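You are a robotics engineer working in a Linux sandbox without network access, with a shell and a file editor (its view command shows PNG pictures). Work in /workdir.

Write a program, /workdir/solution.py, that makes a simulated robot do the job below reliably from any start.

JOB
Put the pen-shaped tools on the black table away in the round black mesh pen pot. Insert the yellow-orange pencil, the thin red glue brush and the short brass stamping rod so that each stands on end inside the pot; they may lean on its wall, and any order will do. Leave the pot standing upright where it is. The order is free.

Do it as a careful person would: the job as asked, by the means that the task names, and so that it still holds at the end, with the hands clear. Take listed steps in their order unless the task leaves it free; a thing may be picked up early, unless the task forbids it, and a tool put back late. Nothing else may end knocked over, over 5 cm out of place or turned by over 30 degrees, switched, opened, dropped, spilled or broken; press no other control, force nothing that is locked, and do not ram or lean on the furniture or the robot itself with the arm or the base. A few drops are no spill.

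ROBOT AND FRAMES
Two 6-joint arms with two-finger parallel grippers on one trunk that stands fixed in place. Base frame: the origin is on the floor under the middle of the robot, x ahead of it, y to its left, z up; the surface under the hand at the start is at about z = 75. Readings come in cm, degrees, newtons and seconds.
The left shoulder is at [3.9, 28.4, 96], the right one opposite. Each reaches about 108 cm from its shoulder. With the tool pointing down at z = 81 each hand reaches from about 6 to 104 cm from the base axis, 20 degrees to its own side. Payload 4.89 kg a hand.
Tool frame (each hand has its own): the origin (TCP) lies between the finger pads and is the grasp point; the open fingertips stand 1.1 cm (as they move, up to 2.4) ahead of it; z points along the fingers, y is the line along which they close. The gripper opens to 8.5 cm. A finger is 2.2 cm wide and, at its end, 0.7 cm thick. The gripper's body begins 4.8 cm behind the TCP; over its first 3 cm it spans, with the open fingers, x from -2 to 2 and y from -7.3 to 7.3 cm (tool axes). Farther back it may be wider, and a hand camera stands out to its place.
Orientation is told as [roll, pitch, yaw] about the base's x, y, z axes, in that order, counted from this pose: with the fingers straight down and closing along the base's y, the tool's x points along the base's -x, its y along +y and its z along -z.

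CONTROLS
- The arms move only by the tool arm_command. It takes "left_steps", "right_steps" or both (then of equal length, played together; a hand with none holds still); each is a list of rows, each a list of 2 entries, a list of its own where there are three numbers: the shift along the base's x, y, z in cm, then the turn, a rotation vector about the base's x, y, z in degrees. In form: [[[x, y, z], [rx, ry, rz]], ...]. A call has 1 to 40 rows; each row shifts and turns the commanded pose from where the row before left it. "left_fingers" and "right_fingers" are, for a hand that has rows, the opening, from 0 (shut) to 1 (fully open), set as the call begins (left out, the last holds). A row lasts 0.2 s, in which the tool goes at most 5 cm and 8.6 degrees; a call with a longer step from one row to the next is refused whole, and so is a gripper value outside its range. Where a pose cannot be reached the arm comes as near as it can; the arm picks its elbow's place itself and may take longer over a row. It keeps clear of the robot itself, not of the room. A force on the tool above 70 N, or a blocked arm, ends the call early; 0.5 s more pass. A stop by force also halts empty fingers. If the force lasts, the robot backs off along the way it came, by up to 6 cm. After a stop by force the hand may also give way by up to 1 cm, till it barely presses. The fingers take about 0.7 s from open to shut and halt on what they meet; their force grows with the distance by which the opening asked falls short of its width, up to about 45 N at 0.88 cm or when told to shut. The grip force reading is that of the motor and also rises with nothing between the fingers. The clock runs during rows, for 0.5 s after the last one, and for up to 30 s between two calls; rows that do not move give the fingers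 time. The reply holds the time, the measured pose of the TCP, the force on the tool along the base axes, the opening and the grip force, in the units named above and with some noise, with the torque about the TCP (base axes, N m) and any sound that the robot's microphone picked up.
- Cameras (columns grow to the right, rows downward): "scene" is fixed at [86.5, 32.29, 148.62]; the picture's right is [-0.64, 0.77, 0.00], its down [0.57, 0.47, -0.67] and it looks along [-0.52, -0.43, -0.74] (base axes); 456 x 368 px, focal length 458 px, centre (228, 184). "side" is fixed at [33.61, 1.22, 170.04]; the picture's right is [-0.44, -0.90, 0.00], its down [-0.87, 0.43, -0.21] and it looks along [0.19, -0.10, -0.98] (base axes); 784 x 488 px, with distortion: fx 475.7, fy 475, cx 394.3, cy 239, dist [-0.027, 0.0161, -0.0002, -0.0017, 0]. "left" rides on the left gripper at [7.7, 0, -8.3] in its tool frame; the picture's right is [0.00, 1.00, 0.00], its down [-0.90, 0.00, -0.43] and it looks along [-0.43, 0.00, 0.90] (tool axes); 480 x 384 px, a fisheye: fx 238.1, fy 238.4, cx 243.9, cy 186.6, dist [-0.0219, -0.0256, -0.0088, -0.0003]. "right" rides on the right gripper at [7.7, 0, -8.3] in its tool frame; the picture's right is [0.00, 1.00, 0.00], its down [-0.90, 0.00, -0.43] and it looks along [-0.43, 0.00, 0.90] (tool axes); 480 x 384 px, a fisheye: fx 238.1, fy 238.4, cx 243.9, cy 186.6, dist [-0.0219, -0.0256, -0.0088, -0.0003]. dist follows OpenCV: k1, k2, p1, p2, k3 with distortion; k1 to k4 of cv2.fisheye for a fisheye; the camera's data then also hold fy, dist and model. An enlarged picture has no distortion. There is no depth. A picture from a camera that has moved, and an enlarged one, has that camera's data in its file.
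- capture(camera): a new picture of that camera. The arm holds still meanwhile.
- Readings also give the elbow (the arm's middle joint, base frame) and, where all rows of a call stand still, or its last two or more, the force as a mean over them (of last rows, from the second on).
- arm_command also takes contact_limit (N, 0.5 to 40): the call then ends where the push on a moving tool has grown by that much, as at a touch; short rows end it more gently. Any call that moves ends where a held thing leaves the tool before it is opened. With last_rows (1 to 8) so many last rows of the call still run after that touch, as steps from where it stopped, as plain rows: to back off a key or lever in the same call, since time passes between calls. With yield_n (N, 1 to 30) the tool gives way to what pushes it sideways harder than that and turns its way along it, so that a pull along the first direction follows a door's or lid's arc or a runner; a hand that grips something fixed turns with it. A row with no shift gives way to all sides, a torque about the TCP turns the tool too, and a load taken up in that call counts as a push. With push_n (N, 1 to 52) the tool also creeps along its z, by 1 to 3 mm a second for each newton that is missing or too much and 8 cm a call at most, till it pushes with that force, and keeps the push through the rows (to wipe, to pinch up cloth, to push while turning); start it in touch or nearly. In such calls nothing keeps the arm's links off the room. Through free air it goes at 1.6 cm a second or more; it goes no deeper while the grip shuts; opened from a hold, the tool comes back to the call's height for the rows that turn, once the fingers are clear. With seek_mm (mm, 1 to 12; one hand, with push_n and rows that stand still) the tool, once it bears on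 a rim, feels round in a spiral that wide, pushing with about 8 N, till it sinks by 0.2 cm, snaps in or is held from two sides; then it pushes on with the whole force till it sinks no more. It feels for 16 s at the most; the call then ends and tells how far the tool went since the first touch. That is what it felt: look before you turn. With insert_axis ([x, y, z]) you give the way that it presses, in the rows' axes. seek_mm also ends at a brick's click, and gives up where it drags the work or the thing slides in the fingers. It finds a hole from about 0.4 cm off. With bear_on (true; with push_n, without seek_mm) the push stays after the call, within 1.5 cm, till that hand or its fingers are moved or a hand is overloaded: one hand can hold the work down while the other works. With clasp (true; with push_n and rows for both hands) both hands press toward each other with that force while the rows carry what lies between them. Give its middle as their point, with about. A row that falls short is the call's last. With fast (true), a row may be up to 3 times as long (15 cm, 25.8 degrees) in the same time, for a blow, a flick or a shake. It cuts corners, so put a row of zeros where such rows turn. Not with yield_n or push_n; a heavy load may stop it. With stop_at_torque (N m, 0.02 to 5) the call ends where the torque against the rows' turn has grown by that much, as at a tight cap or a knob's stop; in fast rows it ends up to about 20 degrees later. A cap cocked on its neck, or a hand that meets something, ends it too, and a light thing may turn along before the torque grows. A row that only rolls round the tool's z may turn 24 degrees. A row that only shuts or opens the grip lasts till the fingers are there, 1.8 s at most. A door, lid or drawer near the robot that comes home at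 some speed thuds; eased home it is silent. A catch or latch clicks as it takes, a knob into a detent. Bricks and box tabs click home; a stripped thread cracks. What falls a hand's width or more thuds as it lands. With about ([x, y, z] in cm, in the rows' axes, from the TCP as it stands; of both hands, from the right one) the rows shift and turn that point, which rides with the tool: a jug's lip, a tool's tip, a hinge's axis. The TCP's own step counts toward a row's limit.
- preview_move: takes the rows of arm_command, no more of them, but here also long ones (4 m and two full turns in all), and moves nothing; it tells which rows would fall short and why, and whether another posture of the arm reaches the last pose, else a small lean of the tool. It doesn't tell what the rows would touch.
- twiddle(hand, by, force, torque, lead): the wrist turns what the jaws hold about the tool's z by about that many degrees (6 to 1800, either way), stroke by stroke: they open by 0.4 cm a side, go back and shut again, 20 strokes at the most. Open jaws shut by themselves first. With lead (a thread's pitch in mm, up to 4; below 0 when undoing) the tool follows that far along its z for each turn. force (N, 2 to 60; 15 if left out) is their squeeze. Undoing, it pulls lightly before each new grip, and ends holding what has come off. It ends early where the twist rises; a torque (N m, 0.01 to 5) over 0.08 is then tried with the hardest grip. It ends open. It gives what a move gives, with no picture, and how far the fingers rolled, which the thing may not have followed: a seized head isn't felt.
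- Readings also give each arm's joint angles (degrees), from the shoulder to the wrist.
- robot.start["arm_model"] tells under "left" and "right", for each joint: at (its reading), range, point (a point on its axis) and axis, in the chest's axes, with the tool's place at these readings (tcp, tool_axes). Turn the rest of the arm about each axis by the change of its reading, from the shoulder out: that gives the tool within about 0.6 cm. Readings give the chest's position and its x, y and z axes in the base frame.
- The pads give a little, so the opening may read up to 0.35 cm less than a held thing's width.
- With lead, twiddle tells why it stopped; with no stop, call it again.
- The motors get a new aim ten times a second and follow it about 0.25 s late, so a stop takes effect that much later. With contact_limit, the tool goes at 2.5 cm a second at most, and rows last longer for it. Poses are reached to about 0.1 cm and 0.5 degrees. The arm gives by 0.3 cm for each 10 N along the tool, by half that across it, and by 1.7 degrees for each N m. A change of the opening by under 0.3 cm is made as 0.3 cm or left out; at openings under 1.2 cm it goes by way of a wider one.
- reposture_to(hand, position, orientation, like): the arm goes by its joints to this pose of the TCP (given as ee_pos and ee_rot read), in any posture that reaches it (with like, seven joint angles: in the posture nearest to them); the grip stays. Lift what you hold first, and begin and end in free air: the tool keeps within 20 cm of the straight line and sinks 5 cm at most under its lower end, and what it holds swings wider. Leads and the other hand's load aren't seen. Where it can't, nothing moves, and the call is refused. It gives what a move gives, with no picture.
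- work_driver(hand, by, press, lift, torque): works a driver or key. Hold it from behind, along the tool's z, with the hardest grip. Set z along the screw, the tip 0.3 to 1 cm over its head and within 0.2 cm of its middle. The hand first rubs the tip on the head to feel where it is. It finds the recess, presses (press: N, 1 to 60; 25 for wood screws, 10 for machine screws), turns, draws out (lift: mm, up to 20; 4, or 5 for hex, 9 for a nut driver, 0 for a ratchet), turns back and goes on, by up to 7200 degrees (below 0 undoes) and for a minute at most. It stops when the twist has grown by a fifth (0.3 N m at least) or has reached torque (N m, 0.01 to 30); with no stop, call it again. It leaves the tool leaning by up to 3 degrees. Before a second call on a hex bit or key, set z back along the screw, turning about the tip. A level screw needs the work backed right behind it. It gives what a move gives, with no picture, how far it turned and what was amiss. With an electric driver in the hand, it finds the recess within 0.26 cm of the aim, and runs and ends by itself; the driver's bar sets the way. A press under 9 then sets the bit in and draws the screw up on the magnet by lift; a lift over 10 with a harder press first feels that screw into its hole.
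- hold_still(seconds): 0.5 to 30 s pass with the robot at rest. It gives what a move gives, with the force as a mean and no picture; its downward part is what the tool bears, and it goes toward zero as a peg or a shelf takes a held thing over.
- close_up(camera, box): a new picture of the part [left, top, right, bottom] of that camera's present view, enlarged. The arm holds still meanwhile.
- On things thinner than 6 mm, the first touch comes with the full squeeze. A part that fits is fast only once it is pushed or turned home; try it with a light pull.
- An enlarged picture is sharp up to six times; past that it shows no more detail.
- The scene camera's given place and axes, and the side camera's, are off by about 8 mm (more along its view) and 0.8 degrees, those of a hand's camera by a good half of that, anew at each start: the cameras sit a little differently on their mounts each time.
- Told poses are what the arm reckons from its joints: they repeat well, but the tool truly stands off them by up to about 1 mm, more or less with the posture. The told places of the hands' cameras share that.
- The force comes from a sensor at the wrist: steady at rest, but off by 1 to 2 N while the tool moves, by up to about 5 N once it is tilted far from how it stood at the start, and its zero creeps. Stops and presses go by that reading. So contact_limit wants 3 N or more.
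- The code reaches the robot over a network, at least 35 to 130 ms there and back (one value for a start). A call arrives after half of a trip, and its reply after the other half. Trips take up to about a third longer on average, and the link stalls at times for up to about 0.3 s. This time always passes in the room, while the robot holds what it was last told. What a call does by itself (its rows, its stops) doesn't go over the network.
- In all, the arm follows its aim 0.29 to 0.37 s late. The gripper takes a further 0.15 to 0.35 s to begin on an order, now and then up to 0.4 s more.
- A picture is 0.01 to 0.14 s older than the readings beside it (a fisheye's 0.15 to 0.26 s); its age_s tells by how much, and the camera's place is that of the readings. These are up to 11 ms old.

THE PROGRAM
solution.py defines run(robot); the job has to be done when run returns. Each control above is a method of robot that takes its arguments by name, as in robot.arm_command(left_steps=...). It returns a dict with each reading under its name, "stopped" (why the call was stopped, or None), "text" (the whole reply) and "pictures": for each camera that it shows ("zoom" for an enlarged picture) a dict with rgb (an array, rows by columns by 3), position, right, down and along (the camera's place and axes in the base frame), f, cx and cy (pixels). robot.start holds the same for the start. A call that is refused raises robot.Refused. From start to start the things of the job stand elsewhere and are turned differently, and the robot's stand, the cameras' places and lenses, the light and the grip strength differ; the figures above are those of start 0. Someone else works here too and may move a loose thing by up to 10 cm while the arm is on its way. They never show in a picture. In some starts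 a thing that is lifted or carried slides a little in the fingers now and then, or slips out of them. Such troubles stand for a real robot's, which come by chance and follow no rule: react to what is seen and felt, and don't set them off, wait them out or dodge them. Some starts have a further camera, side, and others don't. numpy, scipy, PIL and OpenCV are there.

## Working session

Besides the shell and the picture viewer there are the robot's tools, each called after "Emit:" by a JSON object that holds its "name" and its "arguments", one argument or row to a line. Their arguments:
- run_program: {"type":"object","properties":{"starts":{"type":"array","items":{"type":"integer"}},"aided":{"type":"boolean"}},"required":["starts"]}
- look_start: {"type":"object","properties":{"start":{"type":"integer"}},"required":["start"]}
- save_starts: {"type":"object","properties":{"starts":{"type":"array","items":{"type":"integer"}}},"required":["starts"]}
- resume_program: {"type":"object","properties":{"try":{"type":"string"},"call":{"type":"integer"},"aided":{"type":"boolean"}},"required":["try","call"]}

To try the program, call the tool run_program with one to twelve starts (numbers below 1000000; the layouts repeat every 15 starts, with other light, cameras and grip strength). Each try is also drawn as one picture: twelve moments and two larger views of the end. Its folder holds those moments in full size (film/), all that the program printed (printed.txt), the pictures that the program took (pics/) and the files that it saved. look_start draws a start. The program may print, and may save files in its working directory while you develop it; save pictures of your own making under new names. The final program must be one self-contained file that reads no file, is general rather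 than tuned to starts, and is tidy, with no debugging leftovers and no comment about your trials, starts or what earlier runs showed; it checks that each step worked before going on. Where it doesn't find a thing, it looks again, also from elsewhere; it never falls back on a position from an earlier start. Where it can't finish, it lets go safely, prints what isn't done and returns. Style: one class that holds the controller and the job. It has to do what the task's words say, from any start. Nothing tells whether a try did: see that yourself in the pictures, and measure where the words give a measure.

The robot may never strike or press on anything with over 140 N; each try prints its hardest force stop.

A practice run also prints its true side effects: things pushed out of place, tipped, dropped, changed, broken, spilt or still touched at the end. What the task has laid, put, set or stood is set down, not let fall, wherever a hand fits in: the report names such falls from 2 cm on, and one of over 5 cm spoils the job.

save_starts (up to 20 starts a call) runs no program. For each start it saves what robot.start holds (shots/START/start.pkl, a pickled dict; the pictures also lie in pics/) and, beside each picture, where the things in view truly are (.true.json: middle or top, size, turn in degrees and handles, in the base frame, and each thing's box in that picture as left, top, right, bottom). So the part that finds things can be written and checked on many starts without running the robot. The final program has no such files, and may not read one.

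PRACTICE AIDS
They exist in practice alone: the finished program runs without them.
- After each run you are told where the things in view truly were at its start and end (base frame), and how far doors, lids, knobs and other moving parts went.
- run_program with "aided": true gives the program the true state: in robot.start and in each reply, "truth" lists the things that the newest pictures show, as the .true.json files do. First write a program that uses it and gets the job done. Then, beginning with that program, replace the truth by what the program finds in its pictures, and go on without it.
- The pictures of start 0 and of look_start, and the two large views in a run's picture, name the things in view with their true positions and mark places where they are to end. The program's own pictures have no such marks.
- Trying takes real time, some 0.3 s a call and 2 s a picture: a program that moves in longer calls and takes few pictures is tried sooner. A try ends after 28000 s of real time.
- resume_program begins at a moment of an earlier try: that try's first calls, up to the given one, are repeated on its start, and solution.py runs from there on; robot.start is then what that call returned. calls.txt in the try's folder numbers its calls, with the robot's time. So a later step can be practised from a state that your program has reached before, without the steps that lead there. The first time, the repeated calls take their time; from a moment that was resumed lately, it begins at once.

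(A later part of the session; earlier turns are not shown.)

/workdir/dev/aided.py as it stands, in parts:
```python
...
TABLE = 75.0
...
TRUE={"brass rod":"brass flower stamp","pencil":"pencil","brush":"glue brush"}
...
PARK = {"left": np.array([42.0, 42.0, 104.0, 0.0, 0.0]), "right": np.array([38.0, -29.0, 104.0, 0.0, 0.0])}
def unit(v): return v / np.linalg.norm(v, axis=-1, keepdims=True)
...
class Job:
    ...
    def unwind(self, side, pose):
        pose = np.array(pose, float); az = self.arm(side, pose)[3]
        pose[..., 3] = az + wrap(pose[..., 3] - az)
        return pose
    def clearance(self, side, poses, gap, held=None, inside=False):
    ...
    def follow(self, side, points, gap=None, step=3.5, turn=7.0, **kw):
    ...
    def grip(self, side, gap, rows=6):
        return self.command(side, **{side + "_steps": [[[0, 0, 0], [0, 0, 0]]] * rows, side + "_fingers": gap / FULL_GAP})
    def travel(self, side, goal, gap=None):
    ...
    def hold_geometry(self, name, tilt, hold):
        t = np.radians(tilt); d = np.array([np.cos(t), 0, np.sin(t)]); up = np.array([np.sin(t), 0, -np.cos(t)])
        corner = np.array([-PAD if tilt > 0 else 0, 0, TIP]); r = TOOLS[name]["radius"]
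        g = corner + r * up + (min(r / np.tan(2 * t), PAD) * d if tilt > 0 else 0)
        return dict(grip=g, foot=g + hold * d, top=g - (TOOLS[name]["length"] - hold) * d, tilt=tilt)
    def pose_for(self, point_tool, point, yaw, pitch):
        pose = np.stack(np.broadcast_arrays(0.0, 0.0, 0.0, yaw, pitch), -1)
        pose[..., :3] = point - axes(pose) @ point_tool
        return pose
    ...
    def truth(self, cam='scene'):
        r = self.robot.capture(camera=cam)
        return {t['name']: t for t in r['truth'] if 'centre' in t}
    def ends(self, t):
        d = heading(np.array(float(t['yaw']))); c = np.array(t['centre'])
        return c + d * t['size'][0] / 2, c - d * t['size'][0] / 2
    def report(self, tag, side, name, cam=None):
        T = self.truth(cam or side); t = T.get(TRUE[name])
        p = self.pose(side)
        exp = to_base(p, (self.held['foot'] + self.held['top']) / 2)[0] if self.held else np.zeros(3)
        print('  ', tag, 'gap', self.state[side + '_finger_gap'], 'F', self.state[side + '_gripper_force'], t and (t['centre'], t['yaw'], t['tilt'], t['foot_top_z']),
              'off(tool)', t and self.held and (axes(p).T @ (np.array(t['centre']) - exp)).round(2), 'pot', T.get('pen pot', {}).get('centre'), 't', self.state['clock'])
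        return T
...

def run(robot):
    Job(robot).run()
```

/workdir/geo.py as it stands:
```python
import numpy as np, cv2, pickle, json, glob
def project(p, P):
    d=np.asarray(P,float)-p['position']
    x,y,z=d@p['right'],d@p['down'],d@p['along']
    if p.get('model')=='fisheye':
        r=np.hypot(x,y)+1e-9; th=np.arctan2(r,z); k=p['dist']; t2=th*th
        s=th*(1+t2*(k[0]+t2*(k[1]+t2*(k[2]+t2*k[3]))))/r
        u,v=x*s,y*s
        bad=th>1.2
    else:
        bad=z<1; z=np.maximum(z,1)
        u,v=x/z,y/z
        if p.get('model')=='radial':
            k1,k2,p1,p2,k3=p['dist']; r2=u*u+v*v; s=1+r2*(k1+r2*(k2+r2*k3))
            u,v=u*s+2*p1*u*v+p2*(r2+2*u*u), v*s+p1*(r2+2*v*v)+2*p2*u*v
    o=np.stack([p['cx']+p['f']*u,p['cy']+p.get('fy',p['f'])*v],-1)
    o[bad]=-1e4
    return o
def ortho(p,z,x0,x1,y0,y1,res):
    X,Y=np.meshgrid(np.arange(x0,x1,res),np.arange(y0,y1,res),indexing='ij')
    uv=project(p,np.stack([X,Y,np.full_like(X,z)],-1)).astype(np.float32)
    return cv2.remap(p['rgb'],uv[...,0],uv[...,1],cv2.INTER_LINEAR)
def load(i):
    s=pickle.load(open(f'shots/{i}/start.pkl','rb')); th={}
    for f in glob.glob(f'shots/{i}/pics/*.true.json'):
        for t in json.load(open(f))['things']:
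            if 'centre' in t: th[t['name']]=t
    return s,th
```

```bash
cd /workdir; python3 - <<'E'
s=open('dev/aided.py').read()
s=s[:s.index('def run(robot):\n    Job')]
s+='''
def run(robot):
    j=Job(robot); name='brass rod'; side='left'
    j.travel('right',PARK['right'])
    for tilt,flip in [(30,0),(30,1),(25,0),(25,1),(20,0),(20,1),(15,0),(15,1)]:
        T=j.truth(side) if tilt<30 or flip else {t['name']: t for t in robot.start['truth'] if 'centre' in t}
        if TRUE[name] not in T: T=j.truth()
        a,b=j.ends(T[TRUE[name]]); foot,top=(b,a) if flip else (a,b)
        foot[2]=top[2]=TABLE+0.45
        d=unit(top-foot); held=j.hold_geometry(name,tilt,8.8)
        pose=j.unwind(side,j.pose_for(held['grip'],foot+8.8*d,np.degrees(np.arctan2(d[1],d[0])),-float(tilt)))
        if j.clearance(side,pose,3.0)<0: print('skip',tilt,flip); continue
        j.travel(side,pose+[0,0,12,0,0],3.0); j.follow(side,[pose+[0,0,0.6,0,0]])
        j.follow(side,[pose-[0,0,0.8,0,0]],step=0.15,contact_limit=4)
        j.grip(side,0.0); j.held=held
        st=j.follow(side,[pose+[0,0,7,0,0]],step=1.5); j.report('t%d f%d lift %s'%(tilt,flip,st and st[:50]),side,name)
        if not st:
            st=j.follow(side,[pose+[3,0,3,0,0],pose+[0,3,8,0,15],pose+[3,0,3,0,0],pose+[0,3,8,0,15],pose+[0,0,3,0,0]]); j.report('     shake %s'%(st and st[:50]),side,name)
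        j.follow(side,[pose+[0,0,0.3,0,0]],step=0.7,contact_limit=4); j.grip(side,3.0); j.held=None
        j.follow(side,[pose+[0,0,12,0,0]])
'''
open('solution.py','w').write(s)
E
```

```text
(no output)
```

Emit:
{"name": "run_program", "arguments": {
  "starts": [4,12],
  "aided": true
}}

```text
start 4: the program ran to its end; ended at 184 s after 96 calls; force stops 0; side effects: none; picture: runs/005_start4/film.png
truly, at the start (base frame, cm): brass flower stamp middle [58.0, 20.9, 75.5], turned -173.0 degrees; pen pot top [57.4, -5.4, 75.4], turned 49.0 degrees; glue brush middle [47.1, -5.1, 75.5], turned -89.0 degrees; pencil middle [70.5, -0.6, 75.4], turned 56.0 degrees; metal bowl middle [92.0, -21.8, 77.1], turned -90.0 degrees; pen pot middle [57.4, -5.4, 79.9], turned 49.0 degrees; tape backing scrap middle [98.6, -14.9, 75.0], its own corners [[97.7, -13.8, 75.0], [98.8, -16.1, 75.0], [99.3, -15.8, 75.0], [98.3, -13.7, 75.0]], 100% lying open; clear ruler middle [90.0, 36.2, 75.2], turned 151.0 degrees; leather card holder middle [90.6, 26.7, 75.1], turned -69.0 degrees; mallet middle [88.1, -4.6, 75.7], turned -177.0 degrees; fur pompom middle [109.7, -32.3, 77.3], turned -90.0 degrees; lining cloth middle [90.2, 49.4, 75.6], its own corners [[74.0, 67.6, 75.0], [71.1, 52.0, 75.0], [97.2, 31.2, 75.1], [106.8, 51.5, 75.6]], 100% lying open
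truly, at the end (base frame, cm): brass flower stamp middle [58.0, 21.1, 75.5], turned -171.0 degrees; pen pot top [57.4, -5.4, 75.4], turned 49.0 degrees; glue brush middle [47.1, -5.1, 75.5], turned -89.0 degrees; pencil middle [70.5, -0.6, 75.4], turned 56.0 degrees; pen pot middle [57.4, -5.4, 79.9], turned 49.0 degrees; leather card holder middle [90.6, 26.7, 75.1], turned -69.0 degrees; tape backing scrap middle [88.8, 4.9, 75.0], its own corners [[87.2, 5.0, 75.0], [87.3, 4.2, 75.0], [90.2, 4.7, 75.0], [90.0, 5.4, 75.0]], 100% lying open; clear ruler middle [90.0, 36.2, 75.2], turned 151.0 degrees
tool) [0.   0.05 0.02] pot [57.4, -5.4, 79.9] t 16.2
  travel left [  53.7   20.3   89.6 -172.   -30. ] score 2.5 rise 0
   t30 f1 lift None gap 0.97 F 19.4 ([58.1, 21.0, 82.4], -172.0, 0, [81.9, 83.0]) off(tool) [ 0.11 -0.05  0.07] pot [57.4, -5.4, 79.9] t 35.6
        shake None gap 0.97 F 19.4 ([58.1, 20.9, 78.5], -173.0, 1, [77.9, 79.1]) off(tool) [ 0.12 -0.01  0.04] pot [57.4, -5.4, 79.9] t 39.2
  travel left [ 62.2  21.6  89.6   8.  -25. ] score 2.5 rise 0
   t25 f0 lift None gap 1.01 F 19.5 ([58.0, 21.1, 82.5], -172.0, 0, [81.9, 83.0]) off(tool) [ 0.1   0.1  -0.07] pot [57.4, -5.4, 79.9] t 58.5
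        shake None gap 1.01 F 19.5 ([58.0, 21.0, 78.5], -171.0, 1, [78.0, 79.0]) off(tool) [ 0.09 -0.03  0.01] pot [57.4, -5.4, 79.9] t 62.1
  travel left [  53.9   20.3   89.6 -171.   -25. ] score 2.5 rise 0
   t25 f1 lift None gap 0.97 F 19.8 ([58.1, 21.0, 82.4], -171.0, 1, [81.9, 83.0]) off(tool) [ 0.06 -0.04  0.01] pot [57.4, -5.4, 79.9] t 81.7
        shake None gap 0.97 F 19.1 ([58.1, 21.0, 78.5], -172.0, 1, [77.9, 79.0]) off(tool) [0.11 0.01 0.  ] pot [57.4, -5.4, 79.9] t 85.3
  travel left [ 62.2  21.6  89.6   9.  -20. ] score 2.5 rise 0
   t20 f0 lift None gap 1.01 F 20.1 ([58.0, 21.1, 82.5], -172.0, 0, [81.9, 83.0]) off(tool) [ 0.09  0.05 -0.06] pot [57.4, -5.4, 79.9] t 105.0
        shake None gap 1.01 F 19.8 ([58.0, 21.0, 78.5], -171.0, 0, [78.0, 79.0]) off(tool) [ 0.15  0.07 -0.03] pot [57.4, -5.4, 79.9] t 108.6
  travel left [  53.9   20.4   89.6 -171.   -20. ] score 2.5 rise 0
   t20 f1 lift None gap 0.97 F 19.7 ([58.0, 21.1, 82.4], -171.0, 1, [81.8, 82.9]) off(tool) [-0.01 -0.05 -0.04] pot [57.4, -5.4, 79.9] t 128.2
        shake None gap 0.97 F 19.8 ([58.1, 21.0, 78.4], -171.0, 0, [77.9, 79.0]) off(tool) [-0.02 -0.07  0.08] pot [57.4, -5.4, 79.9] t 131.8
  travel left [ 62.   21.6  89.6   9.  -15. ] score 2.5 rise 0
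   t15 f0 lift None gap 1.01 F 19.8 ([57.9, 21.1, 82.5], -171.0, 1, [81.9, 83.0]) off(tool) [-0.04  0.12 -0.1 ] pot [57.4, -5.4, 79.9] t 151.3
        shake None gap 1.01 F 19.8 ([58.0, 21.1, 78.5], -171.0, 0, [77.9, 79.0]) off(tool) [-0.05  0.06 -0.09] pot [57.4, -5.4, 79.9] t 154.9
  travel left [  53.9   20.5   89.6 -171.   -15. ] score 2.5 rise 0
   t15 f1 lift None gap 0.97 F 19.6 ([58.0, 21.1, 82.4], -172.0, 2, [81.8, 82.9]) off(tool) [ 0.04  0.03 -0.04] pot [57.4, -5.4, 79.9] t 174.1
        shake None gap 0.97 F 19.7 ([58.0, 21.1, 78.5], -171.0, 2, [77.9, 79.1]) off(tool) [-0.02 -0.02 -0.02] pot [57.4, -5.4, 79.9] t 177.7

start 12: the program ran to its end; ended at 177 s after 90 calls; force stops 0; side effects: none; picture: runs/005_start12/film.png
truly, at the start (base frame, cm): brass flower stamp middle [66.4, 29.1, 75.5], turned 103.0 degrees; pen pot top [79.2, 15.9, 75.4], turned 49.0 degrees; glue brush middle [58.3, -25.3, 75.5], turned -46.0 degrees; pencil middle [66.2, -7.8, 75.4], turned 81.0 degrees; metal bowl middle [92.0, -26.8, 77.1], turned -90.0 degrees; pen pot middle [79.2, 15.9, 79.9], turned 49.0 degrees; mallet middle [88.1, -9.6, 75.7], turned -177.0 degrees; clear ruler middle [90.0, 31.2, 75.2], turned 151.0 degrees; lining cloth middle [90.2, 44.4, 75.6], its own corners [[74.0, 62.6, 75.0], [71.1, 47.0, 75.0], [97.2, 26.2, 75.1], [106.8, 46.5, 75.6]], 100% lying open; double-sided tape roll middle [84.1, 55.6, 75.8], turned -90.0 degrees; tape backing scrap middle [98.6, -19.9, 75.0], its own corners [[97.7, -18.8, 75.0], [98.8, -21.1, 75.0], [99.3, -20.8, 75.0], [98.3, -18.7, 75.0]], 100% lying open; leather card holder middle [90.6, 21.7, 75.1], turned -69.0 degrees; tape backing scrap middle [88.8, -0.1, 75.0], its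 own corners [[87.2, 0.0, 75.0], [87.3, -0.8, 75.0], [90.2, -0.3, 75.0], [90.0, 0.4, 75.0]], 100% lying open
truly, at the end (base frame, cm): brass flower stamp middle [68.2, 29.2, 75.5], turned 110.0 degrees; pen pot top [79.2, 15.9, 75.4], turned 49.0 degrees; glue brush middle [58.3, -25.3, 75.5], turned -46.0 degrees; pencil middle [66.2, -7.8, 75.4], turned 81.0 degrees; pen pot middle [79.2, 15.9, 79.9], turned 49.0 degrees; clear ruler middle [90.0, 31.2, 75.2], turned 151.0 degrees; lining cloth middle [90.2, 44.4, 75.6], its own corners [[74.0, 62.6, 75.0], [71.1, 47.0, 75.0], [97.2, 26.2, 75.1], [106.8, 46.5, 75.6]], 100% lying open; leather card holder middle [90.6, 21.7, 75.1], turned -69.0 degrees; double-sided tape roll middle [84.1, 55.6, 75.8], turned -90.0 degrees; four-prong pricking iron middle [97.1, 11.1, 75.2], turned -37.0 degrees; tape backing scrap middle [88.8, -0.1, 75.0], its own corners [[87.2, 0.0, 75.0], [87.3, -0.8, 75.0], [90.2, -0.3, 75.0], [90.0, 0.4, 75.0]], 100% lying open
.9  89.6 -77.  -30. ] score 2.5 rise 0
   t30 f0 lift stopped in row 5 (left hand): the held thing left  gap 0.0 F 19.9 ([66.4, 28.6, 75.5], 103.0, 0, [75.0, 76.0]) off(tool) [-3.51 -0.12  5.17] pot [79.2, 15.9, 79.9] t 12.8
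  travel left [ 65.   32.7  89.6 103.  -30. ] score 2.5 rise 0
   t30 f1 lift None gap 0.97 F 25.0 ([65.9, 28.5, 82.4], 103.0, 44, [81.7, 83.1]) off(tool) [-0.    0.09 -0.03] pot [79.2, 15.9, 79.9] t 34.0
        shake None gap 0.97 F 25.1 ([66.0, 28.5, 78.5], 103.0, 45, [77.8, 79.2]) off(tool) [-0.04 -0.02 -0.01] pot [79.2, 15.9, 79.9] t 37.7
  travel left [ 66.9  24.4  89.6 -77.  -25. ] score 2.5 rise 0
   t25 f0 lift None gap 1.0 F 24.7 ([66.0, 28.6, 82.4], 103.0, 45, [81.6, 83.1]) off(tool) [ 0.11 -0.01 -0.01] pot [79.2, 15.9, 79.9] t 57.0
        shake None gap 1.0 F 24.9 ([66.0, 28.5, 78.5], 103.0, 46, [77.7, 79.2]) off(tool) [ 0.05  0.02 -0.04] pot [79.2, 15.9, 79.9] t 60.6
  travel left [ 65.   32.7  89.6 103.  -25. ] score 2.5 rise 0
   t25 f1 lift None gap 0.97 F 25.1 ([65.9, 28.6, 82.4], 103.0, 45, [81.6, 83.2]) off(tool) [-0.02 -0.04 -0.01] pot [79.2, 15.9, 79.9] t 80.5
        shake None gap 0.97 F 25.8 ([65.9, 28.6, 78.5], 103.0, 45, [77.7, 79.2]) off(tool) [-0.02 -0.01 -0.06] pot [79.2, 15.9, 79.9] t 84.1
  travel left [ 66.8  24.6  89.6 -77.  -20. ] score 2.5 rise 0
   t20 f0 lift None gap 1.0 F 24.7 ([65.8, 28.6, 82.4], 103.0, 45, [81.6, 83.1]) off(tool) [ 0.02 -0.07 -0.04] pot [79.2, 15.9, 79.9] t 103.8
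        shake stopped in row 10 (left hand): the held thing left gap 0.0 F 19.9 ([67.8, 29.2, 75.5], 104.0, 45, [74.8, 76.2]) off(tool) [-1.28 -0.19  4.13] pot [79.2, 15.9, 79.9] t 106.5
  travel left [ 66.9  33.2  89.6 108.  -20. ] score 2.5 rise 0
   t20 f1 lift stopped in row 5 (left hand): the held thing left  gap 0.0 F 20.3 ([68.1, 29.5, 75.5], 109.0, 45, [74.8, 76.2]) off(tool) [-2.15  0.05  5.13] pot [79.2, 15.9, 79.9] t 126.8
  travel left [ 69.4  25.6  89.6 -71.  -15. ] score 2.5 rise 0
   t15 f0 lift stopped in row 5 (left hand): the held thing left  gap 0.0 F 20.1 ([68.2, 29.3, 75.5], 110.0, 45, [74.8, 76.2]) off(tool) [-1.71  0.08  5.33] pot [79.2, 15.9, 79.9] t 147.0
  travel left [ 66.8  33.2  89.6 110.  -15. ] score 2.5 rise 0
   t15 f1 lift None gap 0.97 F 24.8 ([68.2, 29.2, 82.4], 109.0, 45, [81.6, 83.2]) off(tool) [ 0.05  0.05 -0.05] pot [79.2, 15.9, 79.9] t 167.6
        shake None gap 0.97 F 24.4 ([68.2, 29.2, 78.6], 110.0, 45, [77.8, 79.3]) off(tool) [0.11 0.02 0.02] pot [79.2, 15.9, 79.9] t 171.2
```

```bash
cd /workdir; python3 - <<'E'
from geo import *
import sys; sys.path.insert(0,'dev')
from aided import axes
from scipy.spatial.transform import Rotation
out=[]
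for i,side in [(0,'left'),(1,'left'),(3,'right'),(7,'right'),(10,'left'),(13,'right')]:
    s,th=load(i); p=s['pictures'][side]
    R=Rotation.from_euler('xyz',s[side+'_ee_rot'],degrees=True).as_matrix()@np.diag([-1.,1,-1]); t=np.array(s[side+'_ee_pos'])
    im=cv2.resize(p['rgb'][:,:,::-1],None,fx=3,fy=3,interpolation=cv2.INTER_CUBIC)
    im=np.clip(im*1.6,0,255).astype(np.uint8)
    for sg in (1,-1):
        for x,y,z in [(1.1,4.26,1.1),(1.1,5.0,1.1),(1.1,4.26,-2.65),(1.1,5.0,-2.65),(-1.1,4.26,1.1)]:
            uv=(project(p,(t+R@np.array([x,sg*y,z]))[None])[0]+0.5)*3-0.5
            cv2.circle(im,tuple(int(round(v)) for v in uv),3,(0,0,255),-1)
    out.append(im[630:1000,220:1220])
cv2.imwrite('v/a.png',np.vstack([np.hstack(out[k:k+2]) for k in (0,2,4)]))
E
```

```text
(no output)
```

View /workdir/v/a.png

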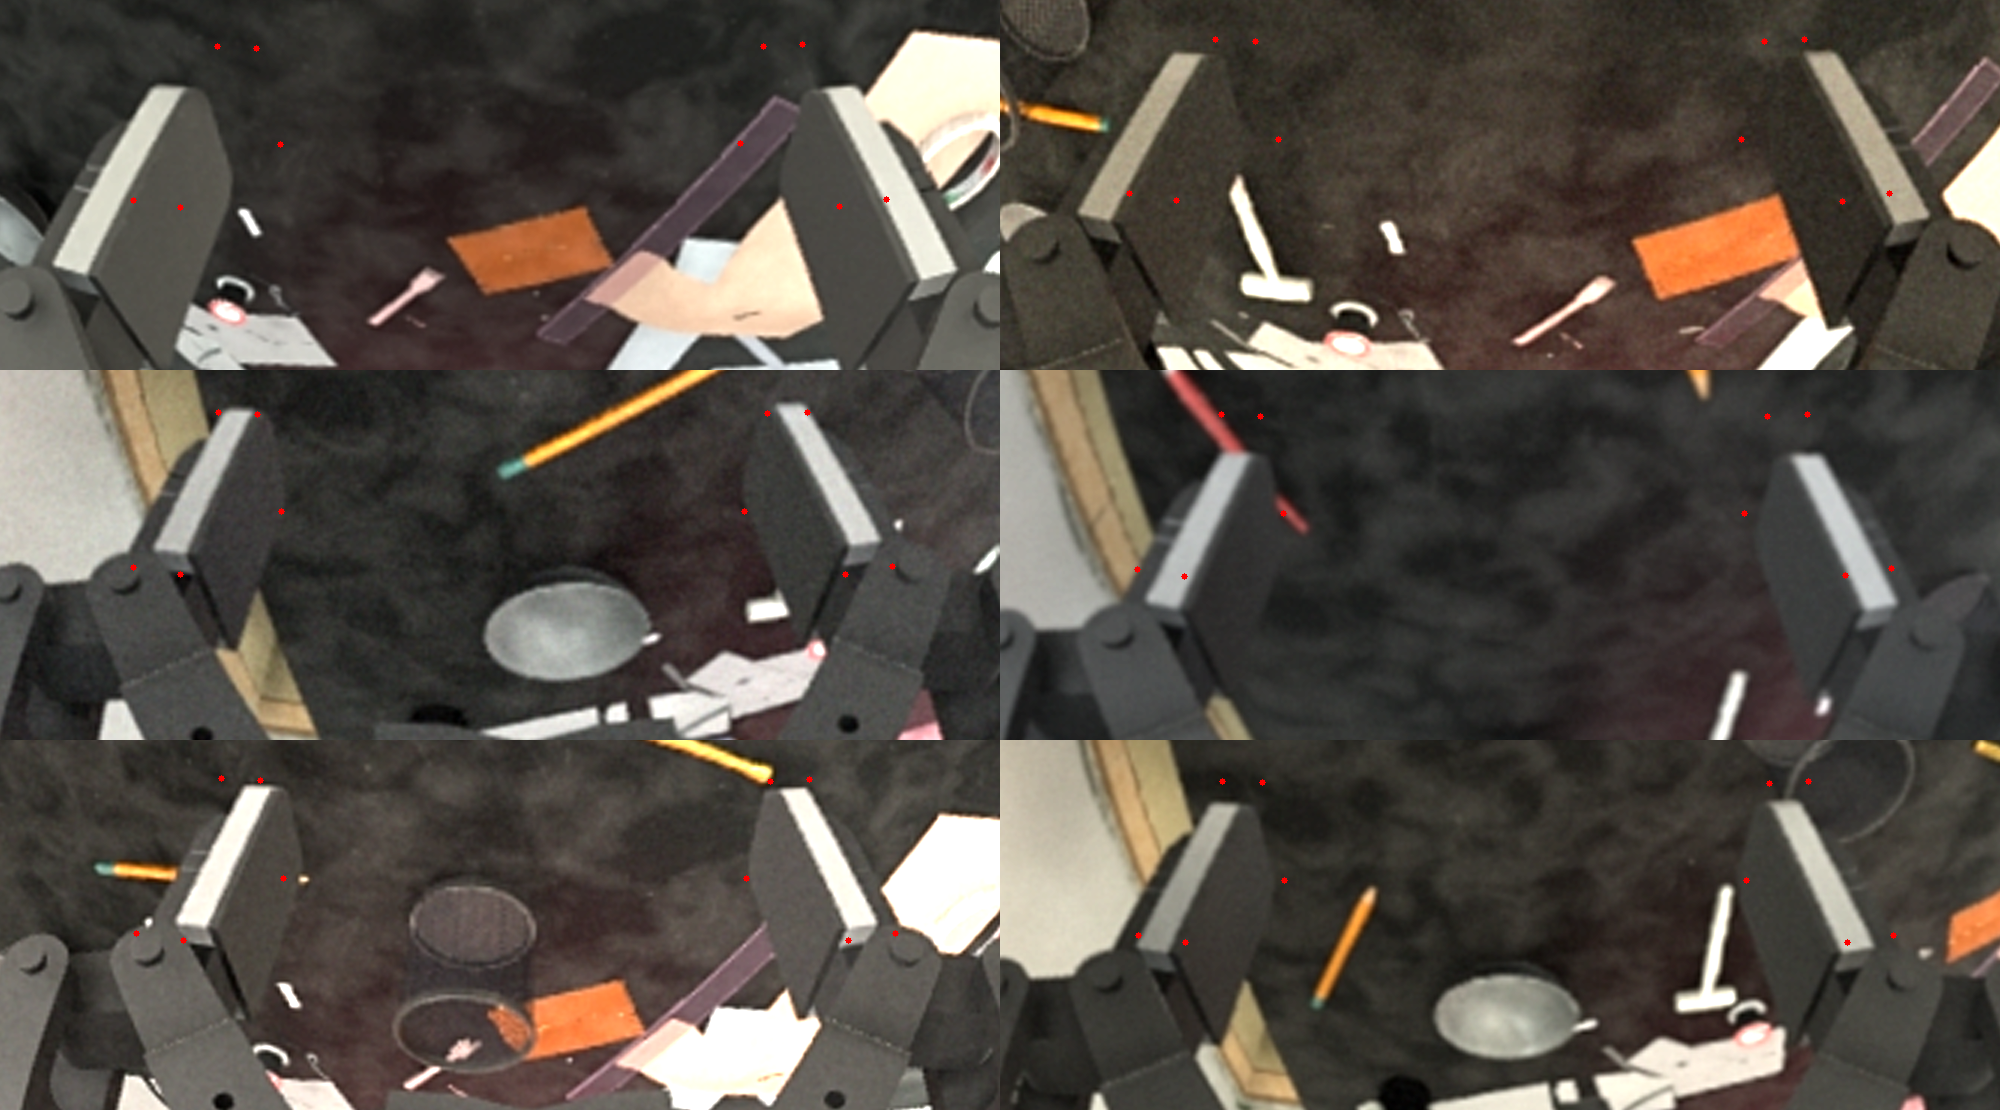

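```bash
cd /workdir/dev; cat > vis.py <<'E'
import numpy as np, cv2
from scipy.spatial.transform import Rotation
TABLE = 75.0
POT_RING, POT_HEIGHT = 3.85, 9.8
UP = np.array([0.0, 0.0, 1.0])
def unit(v): return v / np.linalg.norm(v, axis=-1, keepdims=True)
def grid(*axes): return np.stack(np.meshgrid(*axes, indexing="ij"), -1)
def project(pic, points):
    d = points - pic["position"]
    x, y, z = d @ pic["right"], d @ pic["down"], d @ pic["along"]
    if pic.get("model") == "fisheye":
        r = np.hypot(x, y) + 1e-9
        angle = np.arctan2(r, z)
        k = angle * np.polyval([*pic["dist"][::-1], 1.0], angle ** 2) / r
        u, v, seen = x * k, y * k, angle < 1.02
    else:
        u, v, seen = x / np.maximum(z, 1.0), y / np.maximum(z, 1.0), z > 1.0
        if "dist" in pic:
            k1, k2, p1, p2, k3 = pic["dist"]
            r2 = u * u + v * v
            k = 1 + r2 * (k1 + r2 * (k2 + r2 * k3))
            u, v = (u * k + 2 * p1 * u * v + p2 * (r2 + 2 * u * u), v * k + 2 * p2 * u * v + p1 * (r2 + 2 * v * v))
            seen &= r2 < 2.0
    uv = np.stack([pic["cx"] + pic["f"] * u, pic["cy"] + pic.get("fy", pic["f"]) * v], -1)
    seen &= ((uv >= 0) & (uv <= np.array(pic["rgb"].shape[1::-1]) - 1)).all(-1)
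    return uv, seen
def sample(pic, image, points):
    uv, seen = project(pic, points)
    uv = uv.astype(np.float32).reshape(len(uv), -1, 2)
    out = np.concatenate([cv2.remap(image, uv[i:i + 30000], None, cv2.INTER_LINEAR, borderMode=cv2.BORDER_REPLICATE) for i in range(0, len(uv), 30000)])
    return out.reshape(points.shape[:-1] + image.shape[2:]), seen

def finger_shift(pic, tcp, R, gap, geom=(1.1, 0.0, 0.66, -2.65, 0.75)):
    X, y0, y1, z0, z1 = geom
    grey = np.log(cv2.GaussianBlur(pic["rgb"].astype(np.float32).mean(2), (0, 0), 0.7) + 10)
    edges = [(y, z, s, 0) for y, s in ((y0, 1), (y1, -1)) for z in np.linspace(z0 + 0.2, z1 - 0.3, 7)]
    edges += [(y, z, 0, s) for z, s in ((z0, 1), (z1, -1)) for y in np.linspace(y0 + 0.15, y1 - 0.15, 3)]
    on = np.array([(X, s * (gap / 2 + y), z) for y, z, _, _ in edges for s in (1, -1)])
    inward = np.array([(0, s * dy, 1.5 * dz) for _, _, dy, dz in edges for s in (1, -1)])
    best = np.zeros(3)
    for reach, count, width in ((2.2, 25, 0.2), (0.36, 13, 0.1), (0.08, 9, 0.06)):
        tries = best + grid(*[np.linspace(-reach, reach, count)] * 3).reshape(-1, 1, 3)
        a, b = (sample(pic, grey, tcp + (on + s * width * inward - tries) @ R.T)[0] for s in (1, -1))
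        score = np.tanh((a - b) / 0.5).mean(1)
        best = tries[score.argmax(), 0]
    return best, score.max()
E
cat > t_cal.py <<'E'
import sys; sys.path.insert(0,'..')
import os; os.chdir('/workdir')
from geo import load
from vis import *
import time, pickle
res={}; out=[]
for i in range(15):
  for side in ('left','right'):
    s,th=load(i); p=s['pictures'][side]
    R=Rotation.from_euler('xyz',s[side+'_ee_rot'],degrees=True).as_matrix()@np.diag([-1.,1,-1]); t=np.array(s[side+'_ee_pos'])
    t0=time.time(); sh,sc=finger_shift(p,t,R,8.52); res[i,side]=sh
    print(i,side,sh.round(2),round(float(sc),2),end=' | ' if side=='left' else '\n')
    q=dict(p,position=p['position']+R@sh)
    Y,Z=np.meshgrid(np.arange(3.6,5.6,0.02),np.arange(1.6,-3.4,-0.02))
    for sg in (-1,1):
        o=sample(q,p['rgb'],t+np.stack([np.full_like(Y,1.1),sg*Y,Z],-1)@R.T)[0][:,:,::-1].copy()
        o=np.clip(o*1.5,0,255).astype(np.uint8); cv2.rectangle(o,(33,42),(66,212),(0,0,255),1); out.append(cv2.resize(o,None,fx=0.8,fy=0.8))
print(np.mean(list(res.values()),0),np.std(list(res.values()),0),time.time()-t0)
pickle.dump(res,open('dev/shifts.pkl','wb'))
cv2.imwrite('v/a.png',np.vstack([np.hstack(out[k:k+20]) for k in (0,20,40)]))
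E
python3 t_cal.py
```

```text
0 left [-0.94  0.08  2.08] 0.72 | 0 right [-0.02  0.14  0.18] 0.65
1 left [-0.81  0.1   1.18] 0.76 | 1 right [-0.45 -0.41 -0.2 ] 0.63
2 left [ 0.2   0.37 -0.49] 0.63 | 2 right [ 0.04 -0.14  0.14] 0.74
3 left [-0.12  0.2   0.12] 0.78 | 3 right [-0.12 -0.08 -0.32] 0.74
4 left [-0.22 -0.06  0.23] 0.75 | 4 right [-0.45  0.1   0.35] 0.68
5 left [ 0.06 -0.2  -0.39] 0.75 | 5 right [-0.24 -0.12 -0.27] 0.76
6 left [ 0.08 -0.35 -0.26] 0.79 | 6 right [-0.28 -0.1   0.22] 0.76
7 left [-0.06 -0.16  0.2 ] 0.82 | 7 right [ 0.18 -0.1   0.47] 0.77
8 left [-0.45  0.73 -0.16] 0.8 | 8 right [-0.2   0.26  1.14] 0.67
9 left [ 0.45 -0.02 -0.26] 0.78 | 9 right [-0.1  -0.24  0.06] 0.77
10 left [ 0.27 -0.18 -0.51] 0.78 | 10 right [-0.12  0.12  0.14] 0.78
11 left [-0.96  0.18  0.8 ] 0.78 | 11 right [-0.57  0.57  0.73] 0.71
12 left [ 0.33 -0.04 -0.69] 0.68 | 12 right [ 0.06  0.16 -0.51] 0.78
13 left [-0.63 -0.06  0.31] 0.81 | 13 right [0.08 0.16 0.1 ] 0.76
14 left [0.1  0.29 0.15] 0.82 | 14 right [-0.53  0.26  1.04] 0.69
[-0.18055556  0.049       0.18611111] [0.35847835 0.24886282 0.59732681] 0.162994384765625
```

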